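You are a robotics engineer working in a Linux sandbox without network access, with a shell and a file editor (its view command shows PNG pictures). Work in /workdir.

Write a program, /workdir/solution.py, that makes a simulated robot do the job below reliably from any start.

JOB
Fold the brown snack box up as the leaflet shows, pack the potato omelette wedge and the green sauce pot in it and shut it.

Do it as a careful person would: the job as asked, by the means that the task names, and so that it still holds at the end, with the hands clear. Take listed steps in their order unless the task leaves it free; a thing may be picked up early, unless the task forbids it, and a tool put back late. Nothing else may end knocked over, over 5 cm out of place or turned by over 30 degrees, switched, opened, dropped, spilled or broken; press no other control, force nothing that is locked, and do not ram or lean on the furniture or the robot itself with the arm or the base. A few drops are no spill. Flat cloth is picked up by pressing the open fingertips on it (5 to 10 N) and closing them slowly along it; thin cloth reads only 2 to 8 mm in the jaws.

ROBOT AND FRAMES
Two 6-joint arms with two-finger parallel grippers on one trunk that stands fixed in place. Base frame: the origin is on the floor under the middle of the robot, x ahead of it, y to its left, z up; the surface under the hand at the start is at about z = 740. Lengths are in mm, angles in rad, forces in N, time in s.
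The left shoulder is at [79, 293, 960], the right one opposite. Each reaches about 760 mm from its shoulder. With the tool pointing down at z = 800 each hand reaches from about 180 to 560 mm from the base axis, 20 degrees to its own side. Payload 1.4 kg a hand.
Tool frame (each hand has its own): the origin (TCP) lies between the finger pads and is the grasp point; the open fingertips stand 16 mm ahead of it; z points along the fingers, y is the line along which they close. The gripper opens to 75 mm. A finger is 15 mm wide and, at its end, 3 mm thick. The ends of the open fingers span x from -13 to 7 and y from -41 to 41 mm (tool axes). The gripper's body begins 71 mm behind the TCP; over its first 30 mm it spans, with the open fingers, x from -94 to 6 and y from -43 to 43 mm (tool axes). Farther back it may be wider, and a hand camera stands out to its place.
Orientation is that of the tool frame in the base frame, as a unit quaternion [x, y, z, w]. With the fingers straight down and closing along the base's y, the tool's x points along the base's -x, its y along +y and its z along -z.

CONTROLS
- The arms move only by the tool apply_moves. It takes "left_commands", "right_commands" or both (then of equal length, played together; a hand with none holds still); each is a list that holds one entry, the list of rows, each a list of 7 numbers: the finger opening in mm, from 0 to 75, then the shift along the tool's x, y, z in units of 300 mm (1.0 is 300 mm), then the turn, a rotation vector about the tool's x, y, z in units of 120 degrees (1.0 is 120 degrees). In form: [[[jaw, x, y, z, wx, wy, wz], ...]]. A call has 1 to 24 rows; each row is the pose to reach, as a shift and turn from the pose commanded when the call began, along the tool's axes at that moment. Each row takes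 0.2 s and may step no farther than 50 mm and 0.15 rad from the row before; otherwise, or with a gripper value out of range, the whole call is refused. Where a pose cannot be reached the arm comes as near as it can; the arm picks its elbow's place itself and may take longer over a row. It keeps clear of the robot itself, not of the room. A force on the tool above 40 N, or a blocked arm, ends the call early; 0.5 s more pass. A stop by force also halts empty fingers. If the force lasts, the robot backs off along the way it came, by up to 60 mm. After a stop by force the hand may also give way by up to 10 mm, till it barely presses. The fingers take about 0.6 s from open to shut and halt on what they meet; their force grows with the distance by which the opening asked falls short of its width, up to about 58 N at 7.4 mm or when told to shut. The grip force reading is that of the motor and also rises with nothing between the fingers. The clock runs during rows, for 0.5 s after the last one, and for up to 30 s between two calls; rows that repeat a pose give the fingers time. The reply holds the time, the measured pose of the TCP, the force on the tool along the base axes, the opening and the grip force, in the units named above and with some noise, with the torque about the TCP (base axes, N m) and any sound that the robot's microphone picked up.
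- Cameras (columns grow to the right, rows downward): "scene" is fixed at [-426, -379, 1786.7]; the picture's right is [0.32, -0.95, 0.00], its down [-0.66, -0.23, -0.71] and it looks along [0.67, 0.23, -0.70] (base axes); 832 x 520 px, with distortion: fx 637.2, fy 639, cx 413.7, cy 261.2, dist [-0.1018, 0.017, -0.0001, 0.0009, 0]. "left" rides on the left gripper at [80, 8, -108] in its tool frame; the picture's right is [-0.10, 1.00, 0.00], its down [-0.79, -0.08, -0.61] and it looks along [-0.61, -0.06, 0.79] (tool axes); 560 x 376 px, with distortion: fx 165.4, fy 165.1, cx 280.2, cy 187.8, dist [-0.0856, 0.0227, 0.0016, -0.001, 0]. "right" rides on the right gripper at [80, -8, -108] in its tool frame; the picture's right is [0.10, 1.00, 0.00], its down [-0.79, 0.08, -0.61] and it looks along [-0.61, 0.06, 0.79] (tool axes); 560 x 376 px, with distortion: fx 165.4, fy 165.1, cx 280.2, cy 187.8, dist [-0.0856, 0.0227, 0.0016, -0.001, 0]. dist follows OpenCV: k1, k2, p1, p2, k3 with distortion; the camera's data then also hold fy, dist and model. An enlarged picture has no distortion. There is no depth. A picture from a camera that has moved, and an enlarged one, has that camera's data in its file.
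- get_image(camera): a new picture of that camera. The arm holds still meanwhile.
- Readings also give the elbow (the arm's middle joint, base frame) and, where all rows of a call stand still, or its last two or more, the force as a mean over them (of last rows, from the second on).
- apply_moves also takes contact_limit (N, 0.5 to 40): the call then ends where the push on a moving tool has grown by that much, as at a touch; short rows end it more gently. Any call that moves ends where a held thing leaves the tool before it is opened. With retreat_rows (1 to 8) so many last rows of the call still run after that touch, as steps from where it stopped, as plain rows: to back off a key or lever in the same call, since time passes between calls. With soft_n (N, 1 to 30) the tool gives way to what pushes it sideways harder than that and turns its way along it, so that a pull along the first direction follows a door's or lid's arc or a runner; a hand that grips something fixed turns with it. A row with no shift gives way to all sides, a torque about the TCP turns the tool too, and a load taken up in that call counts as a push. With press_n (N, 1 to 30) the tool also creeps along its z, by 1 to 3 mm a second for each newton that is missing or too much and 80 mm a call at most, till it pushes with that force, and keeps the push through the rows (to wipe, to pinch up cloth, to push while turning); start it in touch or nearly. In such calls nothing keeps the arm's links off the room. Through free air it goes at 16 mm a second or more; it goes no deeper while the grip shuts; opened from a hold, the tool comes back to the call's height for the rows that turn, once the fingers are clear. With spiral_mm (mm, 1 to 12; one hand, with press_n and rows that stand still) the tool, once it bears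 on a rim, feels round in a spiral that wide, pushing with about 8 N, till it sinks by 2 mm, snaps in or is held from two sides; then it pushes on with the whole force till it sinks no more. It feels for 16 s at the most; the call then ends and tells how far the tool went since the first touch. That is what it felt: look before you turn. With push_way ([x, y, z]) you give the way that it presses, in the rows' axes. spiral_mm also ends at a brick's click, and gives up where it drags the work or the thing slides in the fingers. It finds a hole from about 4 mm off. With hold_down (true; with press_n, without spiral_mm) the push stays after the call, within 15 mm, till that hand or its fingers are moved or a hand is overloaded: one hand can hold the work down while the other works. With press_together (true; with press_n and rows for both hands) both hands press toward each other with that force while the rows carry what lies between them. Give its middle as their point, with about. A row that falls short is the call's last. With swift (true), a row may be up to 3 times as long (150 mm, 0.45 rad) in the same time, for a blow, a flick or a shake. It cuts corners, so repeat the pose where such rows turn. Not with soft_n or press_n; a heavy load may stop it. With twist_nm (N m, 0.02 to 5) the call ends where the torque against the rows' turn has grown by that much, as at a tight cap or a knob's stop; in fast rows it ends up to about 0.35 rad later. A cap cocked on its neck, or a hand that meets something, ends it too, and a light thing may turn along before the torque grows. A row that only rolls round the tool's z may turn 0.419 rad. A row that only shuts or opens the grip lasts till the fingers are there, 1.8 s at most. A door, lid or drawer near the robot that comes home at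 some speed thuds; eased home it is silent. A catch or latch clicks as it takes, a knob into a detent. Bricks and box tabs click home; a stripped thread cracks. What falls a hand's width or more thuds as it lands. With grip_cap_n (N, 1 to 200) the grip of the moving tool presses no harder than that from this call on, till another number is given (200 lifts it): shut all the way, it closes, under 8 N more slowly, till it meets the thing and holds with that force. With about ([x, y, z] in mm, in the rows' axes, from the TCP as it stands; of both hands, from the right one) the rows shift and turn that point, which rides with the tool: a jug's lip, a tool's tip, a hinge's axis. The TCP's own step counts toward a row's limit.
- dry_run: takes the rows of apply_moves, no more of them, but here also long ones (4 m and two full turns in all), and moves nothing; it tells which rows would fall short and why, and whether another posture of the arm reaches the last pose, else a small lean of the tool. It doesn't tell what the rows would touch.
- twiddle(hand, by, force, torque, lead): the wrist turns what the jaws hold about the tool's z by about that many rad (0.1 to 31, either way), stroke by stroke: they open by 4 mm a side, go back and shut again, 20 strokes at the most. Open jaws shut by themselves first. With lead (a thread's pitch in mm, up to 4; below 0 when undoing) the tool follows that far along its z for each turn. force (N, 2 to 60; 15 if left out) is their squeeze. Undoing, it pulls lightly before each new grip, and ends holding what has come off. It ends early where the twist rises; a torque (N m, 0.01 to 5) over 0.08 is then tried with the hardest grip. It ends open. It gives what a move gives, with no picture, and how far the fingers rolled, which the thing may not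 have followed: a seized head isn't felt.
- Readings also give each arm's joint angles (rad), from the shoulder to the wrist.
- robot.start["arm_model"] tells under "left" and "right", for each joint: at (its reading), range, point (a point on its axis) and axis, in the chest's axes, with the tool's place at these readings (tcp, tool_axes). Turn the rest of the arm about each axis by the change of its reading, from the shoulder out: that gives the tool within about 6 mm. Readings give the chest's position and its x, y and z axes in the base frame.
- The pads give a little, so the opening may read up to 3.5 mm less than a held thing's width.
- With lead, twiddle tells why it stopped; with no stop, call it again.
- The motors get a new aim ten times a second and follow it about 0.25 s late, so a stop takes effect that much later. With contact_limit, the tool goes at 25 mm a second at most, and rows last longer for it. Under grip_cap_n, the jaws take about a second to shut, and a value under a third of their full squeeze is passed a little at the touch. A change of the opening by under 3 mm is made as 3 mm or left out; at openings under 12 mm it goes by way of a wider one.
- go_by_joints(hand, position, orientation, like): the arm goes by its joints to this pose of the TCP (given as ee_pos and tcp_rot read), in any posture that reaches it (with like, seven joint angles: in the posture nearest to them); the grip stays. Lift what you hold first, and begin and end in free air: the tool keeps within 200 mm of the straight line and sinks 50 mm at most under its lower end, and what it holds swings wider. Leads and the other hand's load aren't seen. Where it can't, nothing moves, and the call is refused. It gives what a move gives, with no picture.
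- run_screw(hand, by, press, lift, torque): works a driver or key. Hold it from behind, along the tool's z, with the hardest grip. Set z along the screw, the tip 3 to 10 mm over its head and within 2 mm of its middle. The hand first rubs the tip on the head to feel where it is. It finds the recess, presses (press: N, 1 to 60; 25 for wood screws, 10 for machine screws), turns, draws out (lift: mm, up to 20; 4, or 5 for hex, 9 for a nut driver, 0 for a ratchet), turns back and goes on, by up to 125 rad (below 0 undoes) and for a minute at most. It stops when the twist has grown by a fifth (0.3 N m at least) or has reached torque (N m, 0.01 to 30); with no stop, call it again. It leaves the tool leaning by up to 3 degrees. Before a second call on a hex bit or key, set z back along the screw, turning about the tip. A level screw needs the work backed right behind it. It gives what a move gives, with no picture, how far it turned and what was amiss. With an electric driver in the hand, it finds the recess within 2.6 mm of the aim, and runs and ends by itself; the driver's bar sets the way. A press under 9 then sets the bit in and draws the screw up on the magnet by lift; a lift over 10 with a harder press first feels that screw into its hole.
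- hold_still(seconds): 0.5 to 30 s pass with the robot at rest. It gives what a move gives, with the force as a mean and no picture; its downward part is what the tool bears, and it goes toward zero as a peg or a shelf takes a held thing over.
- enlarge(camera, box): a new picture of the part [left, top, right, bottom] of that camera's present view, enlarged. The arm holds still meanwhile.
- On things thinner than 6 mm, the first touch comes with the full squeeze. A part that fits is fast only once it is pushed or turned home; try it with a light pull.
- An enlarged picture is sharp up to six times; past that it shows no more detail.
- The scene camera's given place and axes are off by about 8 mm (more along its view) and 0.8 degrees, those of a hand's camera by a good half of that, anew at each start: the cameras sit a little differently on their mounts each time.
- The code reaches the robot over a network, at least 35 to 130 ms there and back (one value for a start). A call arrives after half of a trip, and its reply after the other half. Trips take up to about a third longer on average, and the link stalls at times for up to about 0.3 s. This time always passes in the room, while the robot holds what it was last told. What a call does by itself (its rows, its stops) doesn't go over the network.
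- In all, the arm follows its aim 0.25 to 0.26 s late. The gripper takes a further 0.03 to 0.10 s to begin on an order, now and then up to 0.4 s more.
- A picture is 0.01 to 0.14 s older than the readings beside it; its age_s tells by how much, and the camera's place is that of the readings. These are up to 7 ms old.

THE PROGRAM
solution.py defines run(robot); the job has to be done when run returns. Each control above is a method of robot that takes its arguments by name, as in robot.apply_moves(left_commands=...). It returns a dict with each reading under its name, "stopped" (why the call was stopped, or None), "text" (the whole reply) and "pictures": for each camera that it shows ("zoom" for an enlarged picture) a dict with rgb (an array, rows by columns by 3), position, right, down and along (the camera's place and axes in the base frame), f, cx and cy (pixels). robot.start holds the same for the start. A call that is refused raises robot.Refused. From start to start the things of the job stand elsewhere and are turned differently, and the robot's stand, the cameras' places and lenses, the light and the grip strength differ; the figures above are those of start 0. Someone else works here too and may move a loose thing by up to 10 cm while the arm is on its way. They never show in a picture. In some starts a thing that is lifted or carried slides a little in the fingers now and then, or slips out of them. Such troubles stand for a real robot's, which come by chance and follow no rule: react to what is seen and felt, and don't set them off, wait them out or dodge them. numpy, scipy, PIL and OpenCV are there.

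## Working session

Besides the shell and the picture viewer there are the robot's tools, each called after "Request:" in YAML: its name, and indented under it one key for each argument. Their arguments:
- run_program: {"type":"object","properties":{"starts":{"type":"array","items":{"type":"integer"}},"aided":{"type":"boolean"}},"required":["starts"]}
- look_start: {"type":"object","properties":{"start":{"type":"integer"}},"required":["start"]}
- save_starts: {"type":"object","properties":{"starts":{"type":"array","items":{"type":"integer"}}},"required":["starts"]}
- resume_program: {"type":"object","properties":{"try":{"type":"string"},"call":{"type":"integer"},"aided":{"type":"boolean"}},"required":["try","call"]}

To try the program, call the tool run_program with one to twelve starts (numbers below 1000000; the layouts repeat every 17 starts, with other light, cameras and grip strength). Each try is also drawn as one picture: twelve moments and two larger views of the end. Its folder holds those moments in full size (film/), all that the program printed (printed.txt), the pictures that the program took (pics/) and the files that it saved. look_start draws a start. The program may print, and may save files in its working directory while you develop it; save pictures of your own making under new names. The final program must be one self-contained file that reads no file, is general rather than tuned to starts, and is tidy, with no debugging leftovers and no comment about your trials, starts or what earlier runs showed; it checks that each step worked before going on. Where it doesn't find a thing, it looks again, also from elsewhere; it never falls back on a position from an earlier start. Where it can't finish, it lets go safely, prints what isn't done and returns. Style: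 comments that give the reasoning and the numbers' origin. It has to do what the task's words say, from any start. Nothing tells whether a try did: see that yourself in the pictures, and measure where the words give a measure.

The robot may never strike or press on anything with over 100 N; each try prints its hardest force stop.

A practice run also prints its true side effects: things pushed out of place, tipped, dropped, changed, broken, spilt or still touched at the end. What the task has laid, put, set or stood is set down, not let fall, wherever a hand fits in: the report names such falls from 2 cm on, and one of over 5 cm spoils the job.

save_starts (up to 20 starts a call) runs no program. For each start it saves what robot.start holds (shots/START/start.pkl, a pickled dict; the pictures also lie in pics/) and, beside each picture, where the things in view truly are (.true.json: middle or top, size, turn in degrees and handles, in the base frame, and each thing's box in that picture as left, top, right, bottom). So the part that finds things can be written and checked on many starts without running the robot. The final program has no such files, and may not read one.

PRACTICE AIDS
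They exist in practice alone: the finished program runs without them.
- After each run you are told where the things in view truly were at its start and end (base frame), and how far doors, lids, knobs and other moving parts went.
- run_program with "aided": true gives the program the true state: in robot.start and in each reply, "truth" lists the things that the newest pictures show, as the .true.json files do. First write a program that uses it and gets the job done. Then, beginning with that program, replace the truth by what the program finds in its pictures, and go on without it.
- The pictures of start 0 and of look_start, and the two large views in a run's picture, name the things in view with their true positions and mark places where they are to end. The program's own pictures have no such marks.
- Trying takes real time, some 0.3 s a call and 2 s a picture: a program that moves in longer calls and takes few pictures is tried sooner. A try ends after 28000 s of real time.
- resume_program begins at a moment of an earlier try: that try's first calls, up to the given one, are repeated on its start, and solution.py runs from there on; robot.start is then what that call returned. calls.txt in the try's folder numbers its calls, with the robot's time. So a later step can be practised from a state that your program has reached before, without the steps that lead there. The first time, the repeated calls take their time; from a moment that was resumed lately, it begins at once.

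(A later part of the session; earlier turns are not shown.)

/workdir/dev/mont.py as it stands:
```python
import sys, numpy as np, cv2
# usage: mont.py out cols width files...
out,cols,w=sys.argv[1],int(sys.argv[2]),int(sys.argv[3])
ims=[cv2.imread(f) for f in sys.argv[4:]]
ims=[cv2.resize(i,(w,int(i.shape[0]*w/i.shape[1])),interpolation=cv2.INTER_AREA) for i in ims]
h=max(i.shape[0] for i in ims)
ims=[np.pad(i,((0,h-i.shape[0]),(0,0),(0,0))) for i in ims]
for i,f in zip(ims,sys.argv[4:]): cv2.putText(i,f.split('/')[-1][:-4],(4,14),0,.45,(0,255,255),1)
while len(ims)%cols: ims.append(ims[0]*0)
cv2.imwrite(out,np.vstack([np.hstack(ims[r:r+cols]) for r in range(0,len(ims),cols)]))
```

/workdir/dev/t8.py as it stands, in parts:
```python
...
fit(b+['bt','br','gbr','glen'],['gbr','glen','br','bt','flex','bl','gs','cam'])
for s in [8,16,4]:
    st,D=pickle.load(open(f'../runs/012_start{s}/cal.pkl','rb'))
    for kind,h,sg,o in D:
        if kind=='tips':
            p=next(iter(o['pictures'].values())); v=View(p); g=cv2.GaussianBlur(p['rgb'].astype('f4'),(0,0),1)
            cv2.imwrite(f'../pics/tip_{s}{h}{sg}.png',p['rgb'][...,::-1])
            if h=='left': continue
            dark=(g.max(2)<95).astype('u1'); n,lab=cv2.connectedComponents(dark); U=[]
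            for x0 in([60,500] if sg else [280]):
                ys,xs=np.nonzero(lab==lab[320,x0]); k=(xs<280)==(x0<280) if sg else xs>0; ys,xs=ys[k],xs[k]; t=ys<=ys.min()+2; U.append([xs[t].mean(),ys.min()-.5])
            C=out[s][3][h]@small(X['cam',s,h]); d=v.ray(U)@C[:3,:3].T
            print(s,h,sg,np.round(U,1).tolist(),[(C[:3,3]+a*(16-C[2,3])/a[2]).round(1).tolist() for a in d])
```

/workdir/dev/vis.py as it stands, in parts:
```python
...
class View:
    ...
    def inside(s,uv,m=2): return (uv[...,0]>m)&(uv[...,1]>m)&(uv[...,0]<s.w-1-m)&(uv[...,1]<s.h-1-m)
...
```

```bash
cd /workdir/dev
cat > core.py <<'E'
import math, pickle
import cv2
import numpy as np
np.set_printoptions(precision=1, suppress=True, linewidth=200)
HANDS=('left','right')
TABLE=740.
def unit(v):
    v=np.asarray(v,float); return v/np.linalg.norm(v)
def cross(a,b): return np.array([a[1]*b[2]-a[2]*b[1],a[2]*b[0]-a[0]*b[2],a[0]*b[1]-a[1]*b[0]],float)
def rv(v): return cv2.Rodrigues(np.array(v,float))[0]
def logR(R):
    w=np.array([R[2,1]-R[1,2],R[0,2]-R[2,0],R[1,0]-R[0,1]])/2; s=np.linalg.norm(w); c=(np.trace(R)-1)/2
    if s<1e-4 and c<0: return cv2.Rodrigues(R)[0][:,0]
    return w*(math.atan2(s,c)/s if s>1e-9 else 1)
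def pose(p,R=np.eye(3)):
    T=np.eye(4); T[:3,:3]=R; T[:3,3]=p; return T
def inv(T): return pose(-T[:3,:3].T@T[:3,3],T[:3,:3].T)
def app(T,X): return np.asarray(X,float)@T[:3,:3].T+T[:3,3]
def small(d): return pose(d[:3],rv(d[3:]))
def about(p,w):
    R=rv(w); return pose(p-R@np.asarray(p,float),R)
def square(R):
    U,_,V=np.linalg.svd(np.array(R,float)); return U@V
def axes(z,x):
    z=unit(z); x=np.asarray(x,float); x=unit(x-z*(x@z)); return np.c_[x,cross(z,x),z]
def between(A,B,t): return pose(A[:3,3]+(B[:3,3]-A[:3,3])*t,A[:3,:3]@rv(logR(A[:3,:3].T@B[:3,:3])*t))
def gap(A,B): return np.linalg.norm(A[:3,3]-B[:3,3]),np.linalg.norm(logR(A[:3,:3].T@B[:3,:3]))
def quat(q):
    q=unit(q); s=np.linalg.norm(q[:3]); return rv(q[:3]/max(s,1e-9)*2*math.atan2(s,q[3]))
rad=math.radians
def sind(a): return math.sin(rad(a))
def cosd(a): return math.cos(rad(a))
J6=[0,1,3,4,5,6]
KQ=np.array([80,80,80,10,10,10.]); DQ=np.array([5,11,11,7,4,5.])/1000
FLEX=np.array([0,.52,.42,6,1.1,0])/1000; PLAY=np.array([2.6,.74,.15,.43,1,1])/1000; SAG=np.array([0,2.2,0,2.8,3.8,0])/1000
TIPZ=16.
class Arm:
    """poses are those of the fingertips' middle: tool axes, 16 mm ahead of the TCP"""
    def __init__(s,name,start):
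        s.name=name; m=start['arm_model'][name]; up=np.array([0,0,960.])
        s.q0=np.array(m['at'])[J6]; s.P0=np.array(m['point'])[J6]+up; s.A0=np.array([unit(m['axis'][i]) for i in J6])
        s.lo,s.hi=np.array(m['range'])[J6].T; s.T0=pose(m['tcp']+up,square(m['tool_axes']).T)@pose([0,0,TIPZ])
        s.cal=np.zeros(18); s.way=np.zeros(6); s.read(start)
        p=start['pictures'][name]; s.mount=inv(s.Tr)@pose(p['position'],square([p['right'],p['down'],p['along']]).T)
        s.cmd=s.Tr; s.qd=s.q.copy(); s.des=s.true(); s.jaw=s.opening; s.F=np.zeros(3); s.trim=np.zeros(6)
    def read(s,o):
        n=s.name; s.q=np.array(o[n+'_joint angles'])[J6]; s.Tr=pose(o[n+'_ee_pos'],quat(o[n+'_tcp_rot']))@pose([0,0,TIPZ]); s.opening=o[n+'_opening']; s.force=np.array(o[n+'_ft_force']); s.grip=o[n+'_gripper_force']
    def fk(s,q):
        R=np.eye(3); t=np.zeros(3); P=np.empty((6,3)); A=np.empty((6,3))
        for i in range(6):
            p=s.P0[i]; P[i]=R@p+t; A[i]=R@s.A0[i]; R=R@rv(s.A0[i]*(q[i]-s.q0[i])); t=P[i]-R@p
        return pose(t,R)@s.T0,P,A
    def weight(s,T,P,A):
        at=np.array([(P[1]+P[2])/2,(P[2]+P[3])/2,(P[3]+P[4])/2,P[5],app(T,[-35,0,-106])]); kg=np.array([1.47,.98,.47,.35,.6]); g=np.zeros(6)
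        for i in range(1,6):
            r=kg[i-1:]@(at[i-1:]-P[i]); g[i]=.00981*(r[0]*A[i,1]-r[1]*A[i,0])
        return g
    def real(s,q,way):
        g=s.weight(*s.fk(q)); T,P,A=s.fk(q+s.cal[:6]+FLEX*g+SAG*np.tanh(g/.15)-PLAY*way)
        T[:3,3]-=1.7*unit(P[2]-P[1])+1.6*unit(P[3]-P[2])
        B=pose(s.cal[12:15])@about(s.P0[0],s.cal[15:18]+[0,-.015,0])
        return B@T,app(B,P),A@B[:3,:3].T
    def true(s): return s.real(s.q,s.way)[0]@inv(s.fk(s.q)[0])@s.Tr
    def ik(s,T,q,n=20):
        for _ in range(n):
            F,P,A=s.real(q,s.way); e=np.r_[T[:3,3]-F[:3,3],200*logR(T[:3,:3]@F[:3,:3].T)]
            if np.linalg.norm(e)<.03: break
            J=np.c_[np.cross(A,F[:3,3]-P),200*A].T; d=np.linalg.solve(J.T@J+25*np.eye(6),J.T@e)
            q=np.clip(q+d*min(1,.5/(abs(d).max()+1e-9)),s.lo,s.hi)
        return q,np.linalg.norm(e)
    def lever(s,q):
        T,P,A=s.fk(q); return np.cross(A,T[:3,3]-P)/1000
class Rig:
    def __init__(s,robot,start=None):
        s.r=robot; s.o=robot.start; s.arm={h:Arm(h,start or robot.start) for h in HANDS}
        if start:
            for a in s.arm.values(): a.read(s.o); a.cmd=a.Tr; a.qd=a.q.copy(); a.jaw=a.opening
    def go(s,paths,step=20,turn=.1,hold=1,**kw):
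        """paths: hand -> list of pose or (pose, jaw) or (pose, jaw, force)"""
        paths={h:[w if isinstance(w,tuple) else (w,) for w in p] for h,p in paths.items()}
        rows={h:[] for h in paths}
        for ws in zip(*paths.values()):
            k=1
            for h,w in zip(paths,ws):
                d,t=gap(s.arm[h].des,w[0]); k=max(k,math.ceil(d/step-.01),math.ceil(t/turn-.01))
            for h,w in zip(paths,ws):
                a=s.arm[h]; jaw=a.jaw if len(w)<2 or w[1] is None else w[1]; F=np.array(w[2] if len(w)>2 else (0,0,0),float)
                for j in range(1,k+1):
                    q,e=a.ik(between(a.des,w[0],j/k),a.qd)
                    if e>2 and j==k: print('UNREACH',h,w[0][:3,3],round(e),q.round(2).tolist())
                    a.way=np.clip(a.way+(q-a.qd)/.002,-1,1); a.qd=q
                    rows[h].append((a.fk(q+a.trim+a.way*DQ+a.lever(q)@(a.F+(F-a.F)*j/k)/KQ)[0],a.jaw+(jaw-a.jaw)*j/k))
                a.des,a.jaw,a.F=w[0],jaw,F
        return s.play(rows,hold,**kw)
    def play(s,rows,hold=0,**kw):
        out={h:[] for h in rows}; last={h:s.arm[h].cmd for h in rows}; back=pose([0,0,-TIPZ])
        for ws in zip(*rows.values()):
            k=1
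            for h,(T,jaw) in zip(rows,ws):
                d,t=gap(last[h]@back,T@back); k=max(k,math.ceil(d/46),math.ceil(t/.14))
            for h,(T,jaw) in zip(rows,ws):
                out[h]+=[(between(last[h],T,(j+1)/k),jaw) for j in range(k)]; last[h]=T
        for h in out: out[h]+=[out[h][-1]]*hold
        n=len(out[h]); size=math.ceil(n/math.ceil(n/24))
        for i in range(0,n,size):
            args={}
            for h in out:
                a=s.arm[h]; D=[(inv(a.cmd@back)@T@back,jaw) for T,jaw in out[h][i:i+size]]
                args[h+'_commands']=[[[float(np.clip(jaw,0,75)),*map(float,d[:3,3]/300),*map(float,logR(d[:3,:3])/rad(120))] for d,jaw in D]]
                a.cmd=out[h][i:i+size][-1][0]
            s.o=s.r.apply_moves(**args,**kw)
            for a in s.arm.values(): a.read(s.o)
            if s.o['stopped']:
                print('STOP',s.o['stopped'])
                for h in out: a=s.arm[h]; a.cmd=a.Tr; a.qd=a.q.copy(); a.des=a.true(); a.F=np.zeros(3)
                return False
        return True
E
cat > aid.py <<'E'
def truth(o): return {t['name'].replace('brown snack box ','').replace('brown snack ',''):t for t in o.get('truth',[])}
SHORT={'right ear':'ear-','left ear':'ear+','right side wall':'wall-','left side wall':'wall+','front wall':'front','wall top':'top','inner wall':'inner','back wall':'back','lid':'lid','lid flap':'flap'}
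def tang(o): return {SHORT[n]:t['now'] for n,t in truth(o).items() if n in SHORT and 'now' in t}
def angs(o):
    b=truth(o).get('box',{})
    return ' '.join(f"{n}={a:.1f}" for n,a in sorted(tang(o).items()) if abs(a)>.15)+f" box {b.get('centre')} {b.get('yaw')} t{b.get('tilt')}"
def boxT(o):
    b=truth(o)['box']; return pose([*b['centre'][:2],740],rv([0,0,np.radians(b['yaw']-180)]))
def show(g,h,B,tag=''):
    a=g.arm[h]; T=inv(B)@a.true(); D=inv(B)@a.des
    print(tag,h[0],'p',T[:3,3],'err',T[:3,3]-D[:3,3],'rot',np.degrees(logR(T[:3,:3]@D[:3,:3].T)),'f',app(T,[0,a.opening/2,0])[[0,2]],app(T,[0,-a.opening/2,0])[[0,2]],'jaw',a.opening,'G',a.grip,'|',angs(g.o))
def known(robot):
    k=min(CAL,key=lambda s:np.linalg.norm(np.array(CAL[s]['start']['right_ee_pos'])-robot.start['right_ee_pos'])+np.linalg.norm(np.array(CAL[s]['start']['left_ee_pos'])-robot.start['left_ee_pos'])) if 'START' not in globals() else START
    g=Rig(robot,CAL[k]['start'])
    for h,a in g.arm.items(): a.cal=np.array(CAL[k][h]); a.des=a.true()
    return g,boxT(robot.start)@pose([0,0,0],rv([0,0,CAL[k]['yaw']]))
E
python - <<'E'
s=open('t8.py').read()
s=s[:s.index("for s in [8,16,4]:\n    st,D")]
s+='''
CAL={}
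for s in [8,16,4]:
    st,D=pickle.load(open(f'../runs/012_start{s}/cal.pkl','rb'))
    st={k:v for k,v in st.items() if k not in('truth','text')}; st['pictures']={k:{a:b for a,b in p.items() if a!='rgb'} for k,p in st['pictures'].items()}
    import json; st=json.loads(json.dumps(st,default=lambda a:a.tolist()))
    CAL[s]=dict(start=st,yaw=float(X['box',s][2]))
    for h in('left','right'): CAL[s][h]=np.r_[X['off',s,h],X['cam',s,h],X['bt',s,h],X['br',s,h],0].round(4).tolist()
open('cal.py','w').write('CAL='+repr(CAL)+'\\n')
'''
exec(s)
E
cat > t9.py <<'E'
from core import *
exec(open('aid.py').read()); exec(open('cal.py').read())
import vis
out=pickle.load(open('calfit.pkl','rb'))
for s,(M,B,D,mount) in out.items():
  for hh in HANDS:
    a=Arm(hh,CAL[s]['start']); a.cal=np.array(CAL[s][hh]); E=[]
    for kind,h,sg,q,Tm,v,C,i in D:
        if h!=hh or kind!='wide' or i['n']<150: continue
        a.q=q[J6]; a.way=sg; a.Tr=Tm@pose([0,0,16]); T=B@pose([0,0,0],rv([0,0,CAL[s]['yaw']]))@inv(C)@inv(a.mount@small(a.cal[6:12])); E.append(T[:3,3]-a.true()[:3,3])
    print(s,hh,np.mean(E,0),np.std(E,0))
E
python t9.py
```

```text
8 left [ 60.  300.  -40.9] [ 76.6 311.2   0. ] [-0.6   0.43  0.    1.41  1.29  1.58 -0.59]
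8 right [  60.  -300.   -40.9] [  77.  -289.5    0. ] [0.55 0.28 0.   1.61 1.25 1.56 0.54]
16 left [ 60.  300.  -40.9] [ 76. 312.   0.] [-0.64  0.08  0.    1.67  1.39  1.58 -0.64]
16 right [  60.  -300.   -40.9] [  77.1 -310.4    0. ] [-0.55  0.44  0.    1.4   1.29  1.58 -0.55]
4 left [ 60.  300.  -40.9] [ 76.2 288.2   0. ] [0.63 0.42 0.   1.42 1.29 1.56 0.62]
4 right [  60.  -300.   -40.9] [  79.6 -295.8    0. ] [0.21 0.14 0.   1.79 1.21 1.57 0.21]
['flex', 'bl', 'gs', 'bt', 'br', 'gbr', 'glen'] chi 0.82 ev 1350
    ('cam', 8, 'left') [-3.96 -0.9   0.59  6.49  3.48  3.63]
    ('flex',) [ 0.    0.52  0.42  6.    1.13 -0.57]
    ('bl',) [-2.63 -0.74 -0.15 -0.43 -0.97 -1.02]
    ('gs',) [ 0.    2.22 -0.    2.83  3.81 -0.92]
    ('bt', 8, 'left') [ 3.83 -3.55 -3.6 ]
    ('br', 8, 'left') [ 2.33 -5.58]
    ('gbr',) [ -0.7  -14.99]
    ('glen',) [-1.74 -1.6  -0.35]
    ('cam', 8, 'right') [ 0.5   0.83  8.58  1.47 -2.76 -2.33]
    ('bt', 8, 'right') [-9.28 -1.56 -1.37]
    ('br', 8, 'right') [2.78 2.74]
    ('cam', 16, 'left') [ 3.41 -4.45 -1.19  1.89  1.79  0.6 ]
    ('bt', 16, 'left') [ 4.09 -4.42 -1.83]
    ('br', 16, 'left') [ 3.5  -0.26]
    ('cam', 16, 'right') [ 3.2   5.94 -0.18 -4.31  2.72 -0.1 ]
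    ('bt', 16, 'right') [ 9.41  3.27 -2.56]
    ('br', 16, 'right') [-0.35 -1.82]
    ('cam', 4, 'left') [-3.07 -0.12 -4.05  6.54 -1.65 -0.2 ]
    ('bt', 4, 'left') [-3.04 -3.74  0.3 ]
    ('br', 4, 'left') [-1.9   2.54]
    ('cam', 4, 'right') [-1.68 -0.48  3.51  2.7   3.6   1.77]
    ('bt', 4, 'right') [12.56  2.8  -3.15]
    ('br', 4, 'right') [ 1.69 -1.37]
8 left [-0.2  0.5  0.4] [0.6 0.5 0.4]
8 right [-0.8  0.2 -0.2] [0.3 0.7 0.4]
16 left [-0.4 -0.4  0.2] [0.7 0.5 0.4]
16 right [ 0.2 -1.1  0.4] [0.4 0.7 0.4]
4 left [-1.  -0.6  0.6] [0.6 0.5 0.5]
4 right [-0.5 -1.1  0.6] [0.8 1.  0.3]
```

```bash
cd /workdir/dev; cat > mk.sh <<'E'
#!/bin/bash
cat core.py aid.py cal.py "$@" > ../solution.py
E
chmod +x mk.sh; cat > e9.py <<'E'
def run(robot):
    g,B=known(robot); print(B[:3,3],angs(g.o)); h='right'; a=g.arm[h]
    g.go({'left':[pose([300,350,1000],axes([0,0,-1],[-1,0,0]))]})
    for sx,tilt in [(-1,0),(1,0)]:
        B=boxT(g.o)
        R=axes([0,0,-1],[0,-1,0]); T=pose([sx*(142.6+4-37.5),0,.8],R)
        g.go({h:[B@pose([0,0,90])@T,B@pose([0,0,8])@T]}); show(g,h,B,'above')
        g.go({h:[B@T]},step=4); show(g,h,B,'touch')
        F=(0,0,-12)
        g.go({h:[(B@T,75,F)]},hold=2); show(g,h,B,'press')
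        g.go({h:[(B@T,0,F)]},hold=5,grip_cap_n=6); show(g,h,B,'pinch')
        robot.enlarge(camera=h,box=[200,130,360,240])
        p=np.array([sx*(142.6+4-75+2),0,1.6])
        for k in (3,6,10,15,22):
            W=about(p,[0,-sx*rad(k),0])@T
            g.go({h:[(B@W,0,(0,0,-10))]},turn=.03); show(g,h,B,f'turn{k}')
            if k in(3,10): robot.enlarge(camera=h,box=[200,130,360,240])
        g.go({h:[(B@W,75),(B@pose([0,0,90])@W,75)]},grip_cap_n=200); show(g,h,B,'up')
E
./mk.sh e9.py
```

```text
(no output)
```

Request:
run_program:
  starts: [16]
  aided: true

```text
start 16: the program ran to its end; ended at 51 s after 28 calls; force stops 1, the hardest at 44 N; side effects: none; picture: runs/013_start16/film.png
truly, at the start (base frame, mm): brown snack box middle [454.0, -51.0, 741.0], turned 165.0 degrees; potato omelette wedge middle [543.0, 170.0, 752.0], turned -49.0 degrees; brown snack box inside top [454.0, -53.0, 742.0], turned 165.0 degrees; green sauce pot middle [644.0, 100.0, 752.0], turned -161.0 degrees; brown snack box lid flap middle [383.0, -310.0, 741.0], turned to 0.0 degrees (shut 90.0, open 0.0); leaflet middle [599.0, -357.0, 873.0], turned -139.0 degrees; brown snack box lid middle [406.0, -228.0, 741.0], turned to -0.0 degrees (shut 90.0, open 0.0); brown snack box back wall middle [429.0, -141.0, 741.0], turned to -0.0 degrees (shut 90.0, open 0.0)
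truly, at the end (base frame, mm): brown snack box middle [451.0, -54.0, 741.0], turned 157.0 degrees; potato omelette wedge middle [543.0, 170.0, 752.0], turned -49.0 degrees; brown snack box inside top [450.0, -55.0, 742.0], turned 157.0 degrees; green sauce pot middle [644.0, 100.0, 752.0], turned -161.0 degrees; brown snack box left side wall middle [554.0, -98.0, 741.0], turned to 0.0 degrees (shut 90.0, open 0.0); brown snack box left ear middle [589.0, -16.0, 741.0], turned to 0.1 degrees (shut 90.0, open 0.0); brown snack box back wall middle [414.0, -139.0, 741.0], turned to 0.0 degrees (shut 90.0, open 0.0); brown snack box front wall middle [488.0, 32.0, 741.0], turned to 0.0 degrees (shut 90.0, open 0.0); brown snack box wall top middle [501.0, 63.0, 741.0], turned to 0.0 degrees (shut 90.0, open 0.0); brown snack box lid middle [378.0, -221.0, 741.0], turned to -0.0 degrees (shut 90.0, open 0.0); brown snack box inner wall middle [514.0, 93.0, 741.0], turned to 0.0 degrees (shut 90.0, open 0.0); leaflet middle [599.0, -357.0, 873.0], turned -139.0 degrees; brown snack box right side wall middle [348.0, -9.0, 741.0], turned to 0.0 degrees (shut 90.0, open 0.0); brown snack box right ear middle [384.0, 73.0, 741.0], turned to 0.0 degrees (shut 90.0, open 0.0); brown snack box lid flap middle [345.0, -299.0, 741.0], turned to 0.0 degrees (shut 90.0, open 0.0)
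truly, parts that move: brown snack box lid flap turns from 90 (shut) to 0 (open) degrees: 0 at the start, 0 to 0 on the way, 0 at the end; brown snack box lid turns from 90 (shut) to 0 (open) degrees: -0 at the start, -0 to -0 on the way, -0 at the end; brown snack box back wall turns from 90 (shut) to 0 (open) degrees: -0 at the start, -0 to -0 on the way, 0 at the end; brown snack box right ear turns from 90 (shut) to 0 (open) degrees: -0 at the start, -0 to -0 on the way, 0 at the end; brown snack box inner wall turns from 90 (shut) to 0 (open) degrees: -0 at the start, -0 to -0 on the way, 0 at the end; brown snack box wall top turns from 90 (shut) to 0 (open) degrees: -0 at the start, -0 to -0 on the way, 0 at the end; brown snack box right side wall turns from 90 (shut) to 0 (open) degrees: -0 at the start, -0 to 3.8 on the way, 0 at the end; brown snack box left side wall turns from 90 (shut) to 0 (open) degrees: -0 at the start, -0 to -0 on the way, 0 at the end
 0.3  0.3 -0. ] f [-143.2  116.6] [-74.3  88.3] jaw 74.5 G 0.1 |  box [458.0, -70.0, 741.0] 156.0 t0
UNREACH right [ 557.7 -114.4  830.8] 30 [0.41, 1.41, 0.08, 1.54, 1.55, -0.69]
UNREACH right [ 557.7 -114.4  748.8] 28 [0.41, 1.56, 0.08, 1.48, 1.55, -0.68]
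above r p [ 93.3 -15.4   8. ] err [-15.8 -15.4  -0.8] rot [ 0.8 -0.3  0.2] f [56.   7.8] [130.5   8.2] jaw 74.5 G 0.0 |  box [458.0, -70.0, 741.0] 156.0 t0
UNREACH right [ 557.7 -114.4  740.8] 28 [0.41, 1.58, 0.08, 1.47, 1.55, -0.68]
touch r p [ 93.1 -14.2   3.5] err [-16.  -14.2   2.7] rot [ 0.9 -0.4  0.3] f [55.9  3.2] [130.4   3.8] jaw 74.5 G 0.0 |  box [458.0, -70.0, 741.0] 156.0 t0
UNREACH right [ 557.7 -114.4  740.8] 28 [0.41, 1.58, 0.08, 1.47, 1.55, -0.68]
press r p [ 94.1 -11.5  -2.4] err [-15.  -11.5  -3.2] rot [ 1.  -0.4  0.3] f [57.  -2.6] [131.2  -2.1] jaw 74.2 G 0.1 |  box [458.0, -70.0, 741.0] 156.0 t0
UNREACH right [ 557.7 -114.4  740.8] 28 [0.41, 1.58, 0.08, 1.47, 1.55, -0.68]
pinch r p [ 89.9 -12.5  -3.2] err [-19.2 -12.5  -4. ] rot [0.5 0.2 0.3] f [89.9 -3.2] [89.9 -3.2] jaw 0.0 G 13.7 |  box [458.0, -70.0, 741.0] 156.0 t0
UNREACH right [ 557.7 -114.4  742.7] 13 [0.42, 1.3, 0.63, 1.15, 1.59, -0.67]
turn3 r p [ 79.9 -23.6 -11.4] err [-29.2 -23.6 -14.1] rot [-1.5  3.3  0. ] f [ 79.9 -11.4] [ 79.9 -11.4] jaw 0.0 G 13.8 |  box [458.0, -70.0, 741.0] 156.0 t0
UNREACH right [ 557.6 -114.3  744.5] 4 [0.44, 1.57, 0.06, 1.41, 1.63, -0.66]
turn6 r p [ 88.6 -12.7  -2.7] err [-20.4 -12.7  -7.2] rot [-1.9  3.4 -0. ] f [88.6 -2.7] [88.6 -2.7] jaw 0.0 G 13.2 |  box [458.0, -70.0, 741.0] 156.0 t0
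UNREACH right [ 557.3 -114.2  747. ] 70 [0.46, 1.67, 0.03, 1.51, 1.69, -0.64]
turn10 r p [ 89.2 -12.4  -4.4] err [-19.5 -12.4 -11.4] rot [-4.8  4.4  0.5] f [89.2 -4.4] [89.2 -4.4] jaw 0.0 G 13.2 |  box [458.0, -70.0, 741.0] 156.0 t0
UNREACH right [ 556.8 -114.   750. ] 287 [0.48, 2.06, 0.03, 1.54, 1.76, -0.62]
STOP stopped in row 5 (right hand): the force on the tool passed its limit at 44 N (the readings are from after the stop); the commanded pose is now the measured one
turn15 r p [ 85.4 -26.4  -6.4] err [0. 0. 0.] rot [0. 0. 0.] f [85.4 -6.4] [85.4 -6.4] jaw 0.0 G 0.1 |  box [451.0, -78.0, 741.0] 155.0 t0
turn22 r p [ 81.8 -24.7  -2.7] err [-25.  -24.7 -16.9] rot [-4.9  6.4 -1.2] f [81.8 -2.7] [81.8 -2.7] jaw 0.0 G 0.0 |  box [452.0, -78.0, 741.0] 155.0 t0
up r p [109.1  -2.4  87.6] err [  2.3  -2.4 -16.5] rot [ 1.2  1.8 -0.8] f [74.  74.7] [144.3 100.5] jaw 74.9 G 0.0 |  box [451.0, -54.0, 741.0] 157.0 t0
```

```bash
cd /workdir; head -12 runs/013_start16/printed.txt; ls runs/013_start16/pics; cd dev; python mont.py ../pics/m.png 3 560 $(ls ../runs/013_start16/pics/*zoom*.png | head -3)
```

```text
[454. -51. 740.]  box [454.0, -51.0, 741.0] 165.0 t0
above r p [-110.9   -1.4   10.1] err [-1.8 -1.4  1.3] rot [0.  0.3 0.3] f [-148.4   10.3] [-73.5   9.8] jaw 74.9 G 0.0 |  box [454.0, -51.0, 741.0] 165.0 t0
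touch r p [-111.4   -1.     1.6] err [-2.3 -1.   0.8] rot [0.  0.3 0.3] f [-148.9    1.8] [-74.    1.4] jaw 74.9 G 0.0 |  box [454.0, -51.0, 741.0] 165.0 t0
press r p [-111.7   -1.5   -2.6] err [-2.6 -1.5 -3.4] rot [-0.3 -0.   0.1] f [-149.2   -2.6] [-74.3  -2.6] jaw 74.9 G 0.0 |  box [454.0, -51.0, 741.0] 165.0 t0
pinch r p [-109.8   -1.7   -3.1] err [-0.7 -1.7 -3.9] rot [-0.7 -1.1  0.3] f [-143.2   -3.8] [-76.4  -2.5] jaw 66.8 G 6.1 |  box [453.0, -51.0, 741.0] 165.0 t0
turn3 r p [-109.7   -1.5   -0.7] err [-0.6 -1.5 -3.3] rot [-0.7 -0.7  0.3] f [-143.1    0.6] [-76.3  -2. ] jaw 66.8 G 5.3 | wall-=3.8 box [453.0, -51.0, 741.0] 165.0 t0
turn6 r p [-107.6   -0.6    0.5] err [ 1.4 -0.6 -4. ] rot [-0.6 -0.7  0.3] f [-134.4    2.9] [-80.7  -2. ] jaw 53.9 G 0.1 |  box [453.0, -51.0, 741.0] 165.0 t0
turn10 r p [-102.1    0.3    0.7] err [ 6.6  0.3 -6.3] rot [-0.  -1.6  0.4] f [-118.    3.] [-86.2  -1.7] jaw 32.2 G 0.0 |  box [450.0, -49.0, 741.0] 165.0 t0
turn15 r p [-99.   1.   0.] err [  9.1   1.  -10. ] rot [ 0.2 -2.3  0.8] f [-104.3    1.2] [-93.8  -1.1] jaw 10.8 G 0.0 |  box [446.0, -47.0, 741.0] 165.0 t0
turn22 r p [-98.6  -0.1  -1.3] err [  8.2  -0.1 -15.5] rot [ 0.1 -1.9  0.9] f [-98.6  -1.3] [-98.6  -1.3] jaw 0.0 G 12.1 |  box [441.0, -45.0, 741.0] 166.0 t0
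up r p [-108.7   -0.3  102.5] err [-1.9 -0.3 -1.7] rot [ 0.3  0.3 -0. ] f [-143.2  116.6] [-74.3  88.3] jaw 74.5 G 0.1 |  box [458.0, -70.0, 741.0] 156.0 t0
UNREACH right [ 557.7 -114.4  830.8] 30 [0.41, 1.41, 0.08, 1.54, 1.55, -0.69]
000_left.json
000_left.png
000_right.json
000_right.png
000_scene.json
000_scene.png
010_zoom.json
010_zoom.png
012_zoom.json
012_zoom.png
015_zoom.json
015_zoom.png
026_zoom.json
026_zoom.png
028_zoom.json
028_zoom.png
031_zoom.json
031_zoom.png
```

View /workdir/pics/m.png

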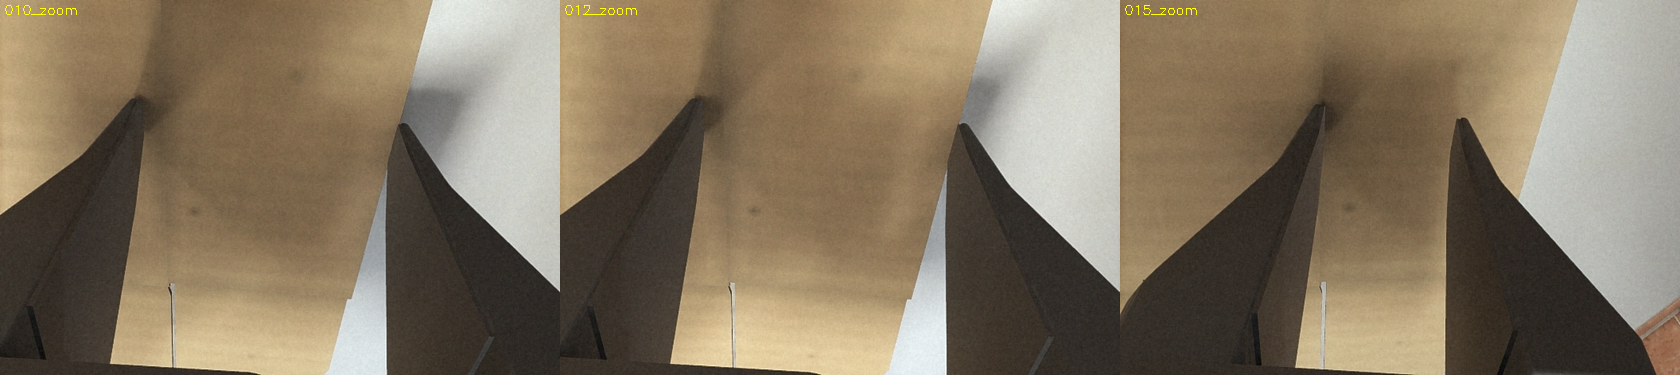

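```bash
cd /workdir/dev; cat topv.py | head -40; cat > lay.py <<'E'
from core import *
import json,vis
ims=[]
for s in range(17):
    st=pickle.load(open(f'../shots/{s}/start.pkl','rb')); T={}
    for c in('scene','left','right'):
        for t in json.load(open(f'../shots/{s}/pics/000_{c}.true.json'))['things']: T[t['name']]=t
    v=vis.View(st['pictures']['scene']); xs=np.arange(950,-50,-2.5); ys=np.arange(450,-750,-2.5)
    X=np.stack([*np.meshgrid(ys,xs)[::-1],np.full((len(xs),len(ys)),740)],-1); uv=v.pix(vis.app(inv(v.T),X)); im=v.read(uv,v.rgb)[...,::-1].copy(); im[~v.inside(uv)]=0
    P=lambda p:(int((450-p[1])/2.5),int((950-p[0])/2.5))
    b=T['brown snack box']; B=pose([*b['centre'][:2],740],rv([0,0,rad(b['yaw']-180)]))
    for n,(_,_,_,poly) in vis.PANELS.items(): cv2.polylines(im,[np.array([P(app(B,[*p,0])) for p in poly])],1,(0,0,255))
    for n,c in(('potato omelette wedge',(0,255,255)),('green sauce pot',(0,255,0)),('leaflet',(255,0,255))):
        if n in T:
            t=T[n]; L=pose(t['centre'],rv([0,0,rad(t['yaw'])])); cv2.polylines(im,[np.array([P(app(L,[a*t['size'][0]/2,b*t['size'][1]/2,0])) for a,b in((1,1),(1,-1),(-1,-1),(-1,1))])],1,c,2)
    for y in(300,-300): cv2.circle(im,P((60,y)),int(495/2.5),(255,128,0)); cv2.circle(im,P((60,y)),4,(255,128,0),-1)
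    cv2.putText(im,f"{s} yaw{b['yaw']-180:.0f}",(5,20),0,.6,(255,255,255),2); ims.append(im)
ims.append(im*0); cv2.imwrite('../pics/m.png',np.vstack([np.hstack(ims[i:i+5]+[im*0]*(5-len(ims[i:i+5]))) for i in range(0,18,5)]))
E
python lay.py
```

```text
import pickle, numpy as np, cv2
def proj(p,X):
    R=np.array([p['right'],p['down'],p['along']]); c=(X-p['position'])@R.T
    x=c[...,0]/c[...,2]; y=c[...,1]/c[...,2]
    if 'dist' in p:
        k1,k2,p1,p2,k3=p['dist']; r=x*x+y*y; d=1+k1*r+k2*r*r+k3*r**3
        x,y=x*d+2*p1*x*y+p2*(r+2*x*x), y*d+p1*(r+2*y*y)+2*p2*x*y
    return np.stack([p['f']*x+p['cx'],p.get('fy',p['f'])*y+p['cy']],-1)
ims=[]
S=3.5
for i in range(17):
    s=pickle.load(open(f'../shots/{i}/start.pkl','rb')); p=s['pictures']['scene']
    xs=np.arange(950,-50,-S); ys=np.arange(450,-650,-S)
    X=np.stack([*np.meshgrid(xs,ys,indexing='ij'),np.full((len(xs),len(ys)),740.)],-1)
    uv=proj(p,X).astype(np.float32)
    im=cv2.remap(p['rgb'],uv[...,0],uv[...,1],cv2.INTER_LINEAR)
    f=lambda x,y:(int((450-y)/S),int((950-x)/S))
    for x in range(0,900,200): cv2.line(im,f(x,450),f(x,-650),(0,0,255),1)
    for y in range(-600,450,200): cv2.line(im,f(950,y),f(-50,y),(0,0,255) if y else (255,0,0),1)
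    cv2.putText(im,str(i),(5,30),0,1,(255,255,0),2)
    ims.append(im)
ims.append(ims[0]*0)
cv2.imwrite('../pics/m.png',np.vstack([np.hstack(ims[r:r+6]) for r in range(0,18,6)])[...,::-1])
```

View /workdir/pics/m.png

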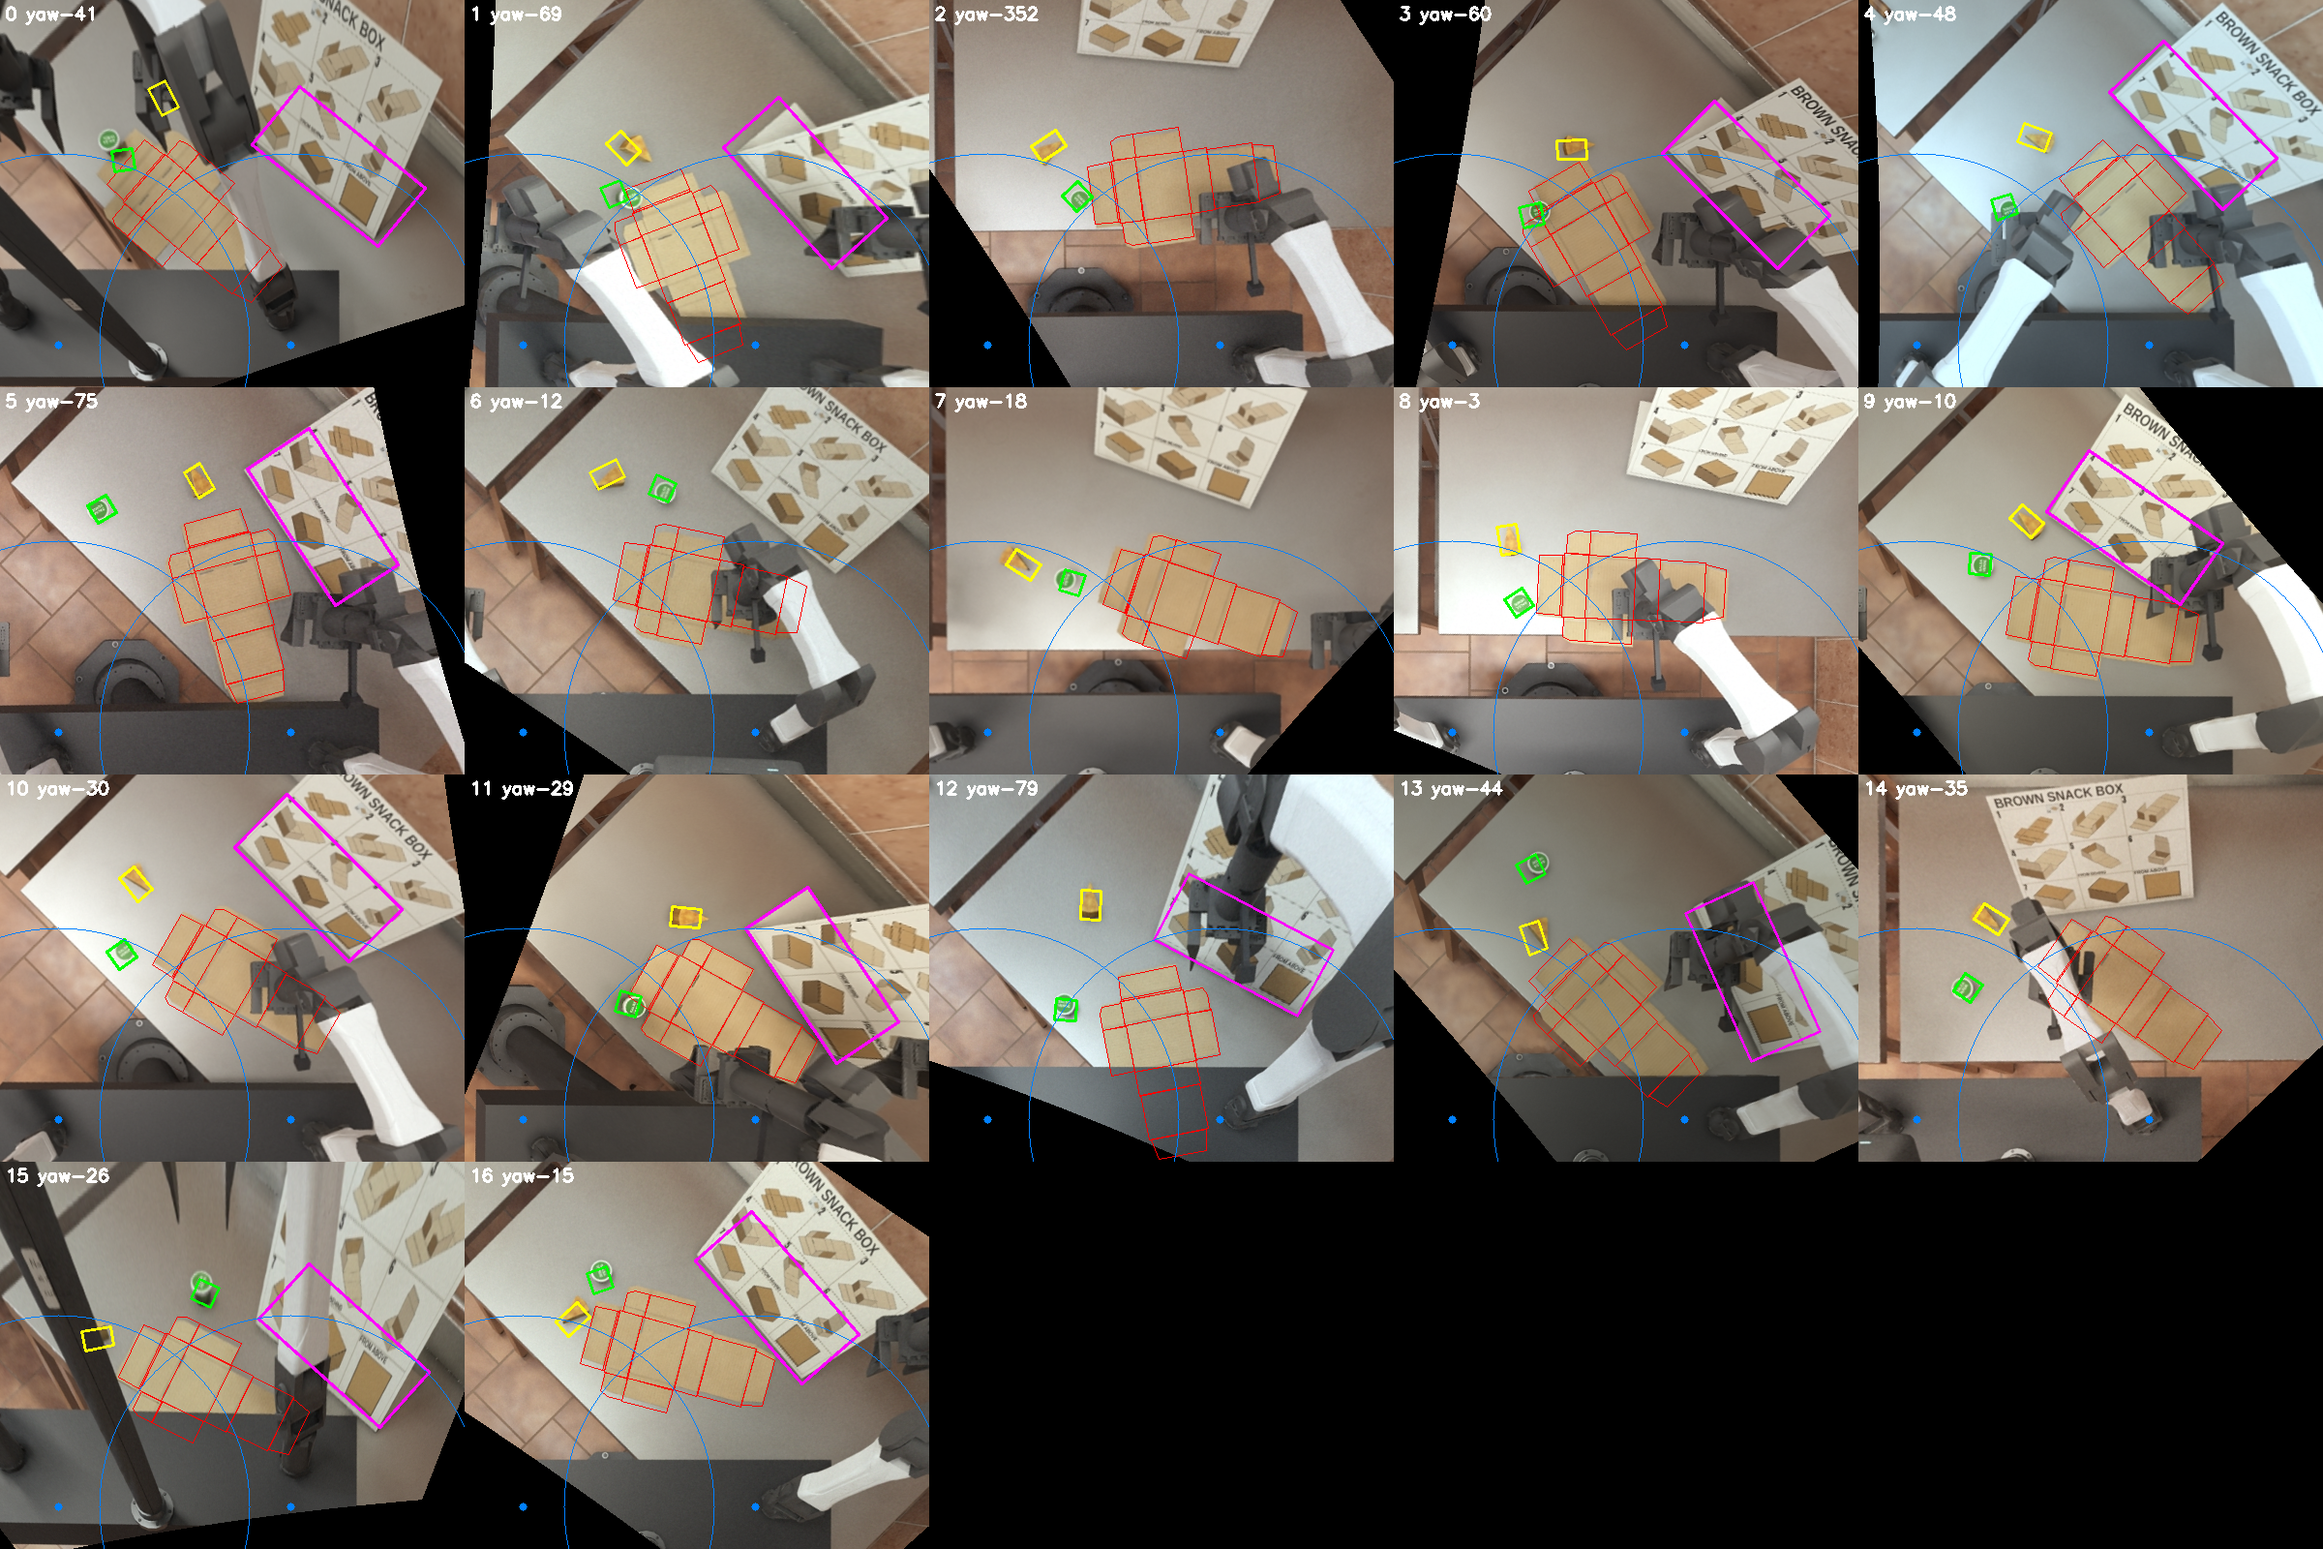

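```bash
cd /workdir/dev; python - <<'E'
s=open('core.py').read()
s=s.replace("""                    if e>2 and j==k: print('UNREACH',h,w[0][:3,3],round(e),q.round(2).tolist())
""","""                    if e>4: raise RuntimeError(f'UNREACH {h} {w[0][:3,3]} {round(e)} {q.round(2).tolist()}')
""")
open('core.py','w').write(s)
E
cat > e9.py <<'E'
def run(robot):
    g,B=known(robot); print(B[:3,3],angs(g.o)); h='right'; a=g.arm[h]
    g.go({'left':[pose([300,350,1000],axes([0,0,-1],[-1,0,0]))]})
    for sx,cap,top in [(-1,3,7),(-1,6,7),(-1,10,7),(-1,3,18),(1,6,7),(1,3,7),(1,6,25)]:
        B=boxT(g.o)
        R=axes([0,0,-1],[0,-1,0]); T=pose([sx*(142.6+3-37.5),0,.8],R)
        g.go({h:[B@pose([0,0,90])@T,B@pose([0,0,8])@T]})
        g.go({h:[B@T]},step=4)
        F=(0,0,-12)
        g.go({h:[(B@T,75,F)]},hold=1)
        a.jaw=60; g.go({h:[(B@T,60,F)]},hold=4,grip_cap_n=cap); show(g,h,B,f'pinch {sx} {cap}')
        p=np.array([sx*(142.6-a.opening),0,0])
        W=about(p,[0,-sx*rad(top),0])@T
        g.go({h:[(B@W,60,(0,0,-10))]},turn=.07,hold=0); show(g,h,B,f'turn{top}')
        print([tang(robot.hold_still(seconds=.5)).get('wall+' if sx>0 else 'wall-') for _ in range(6)])
        g.go({h:[(B@W,60),(B@pose([0,0,10])@W,75),B@pose([0,0,90])@T]},grip_cap_n=200); print('up',angs(g.o))
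E
./mk.sh e9.py
```

```text
(no output)
```

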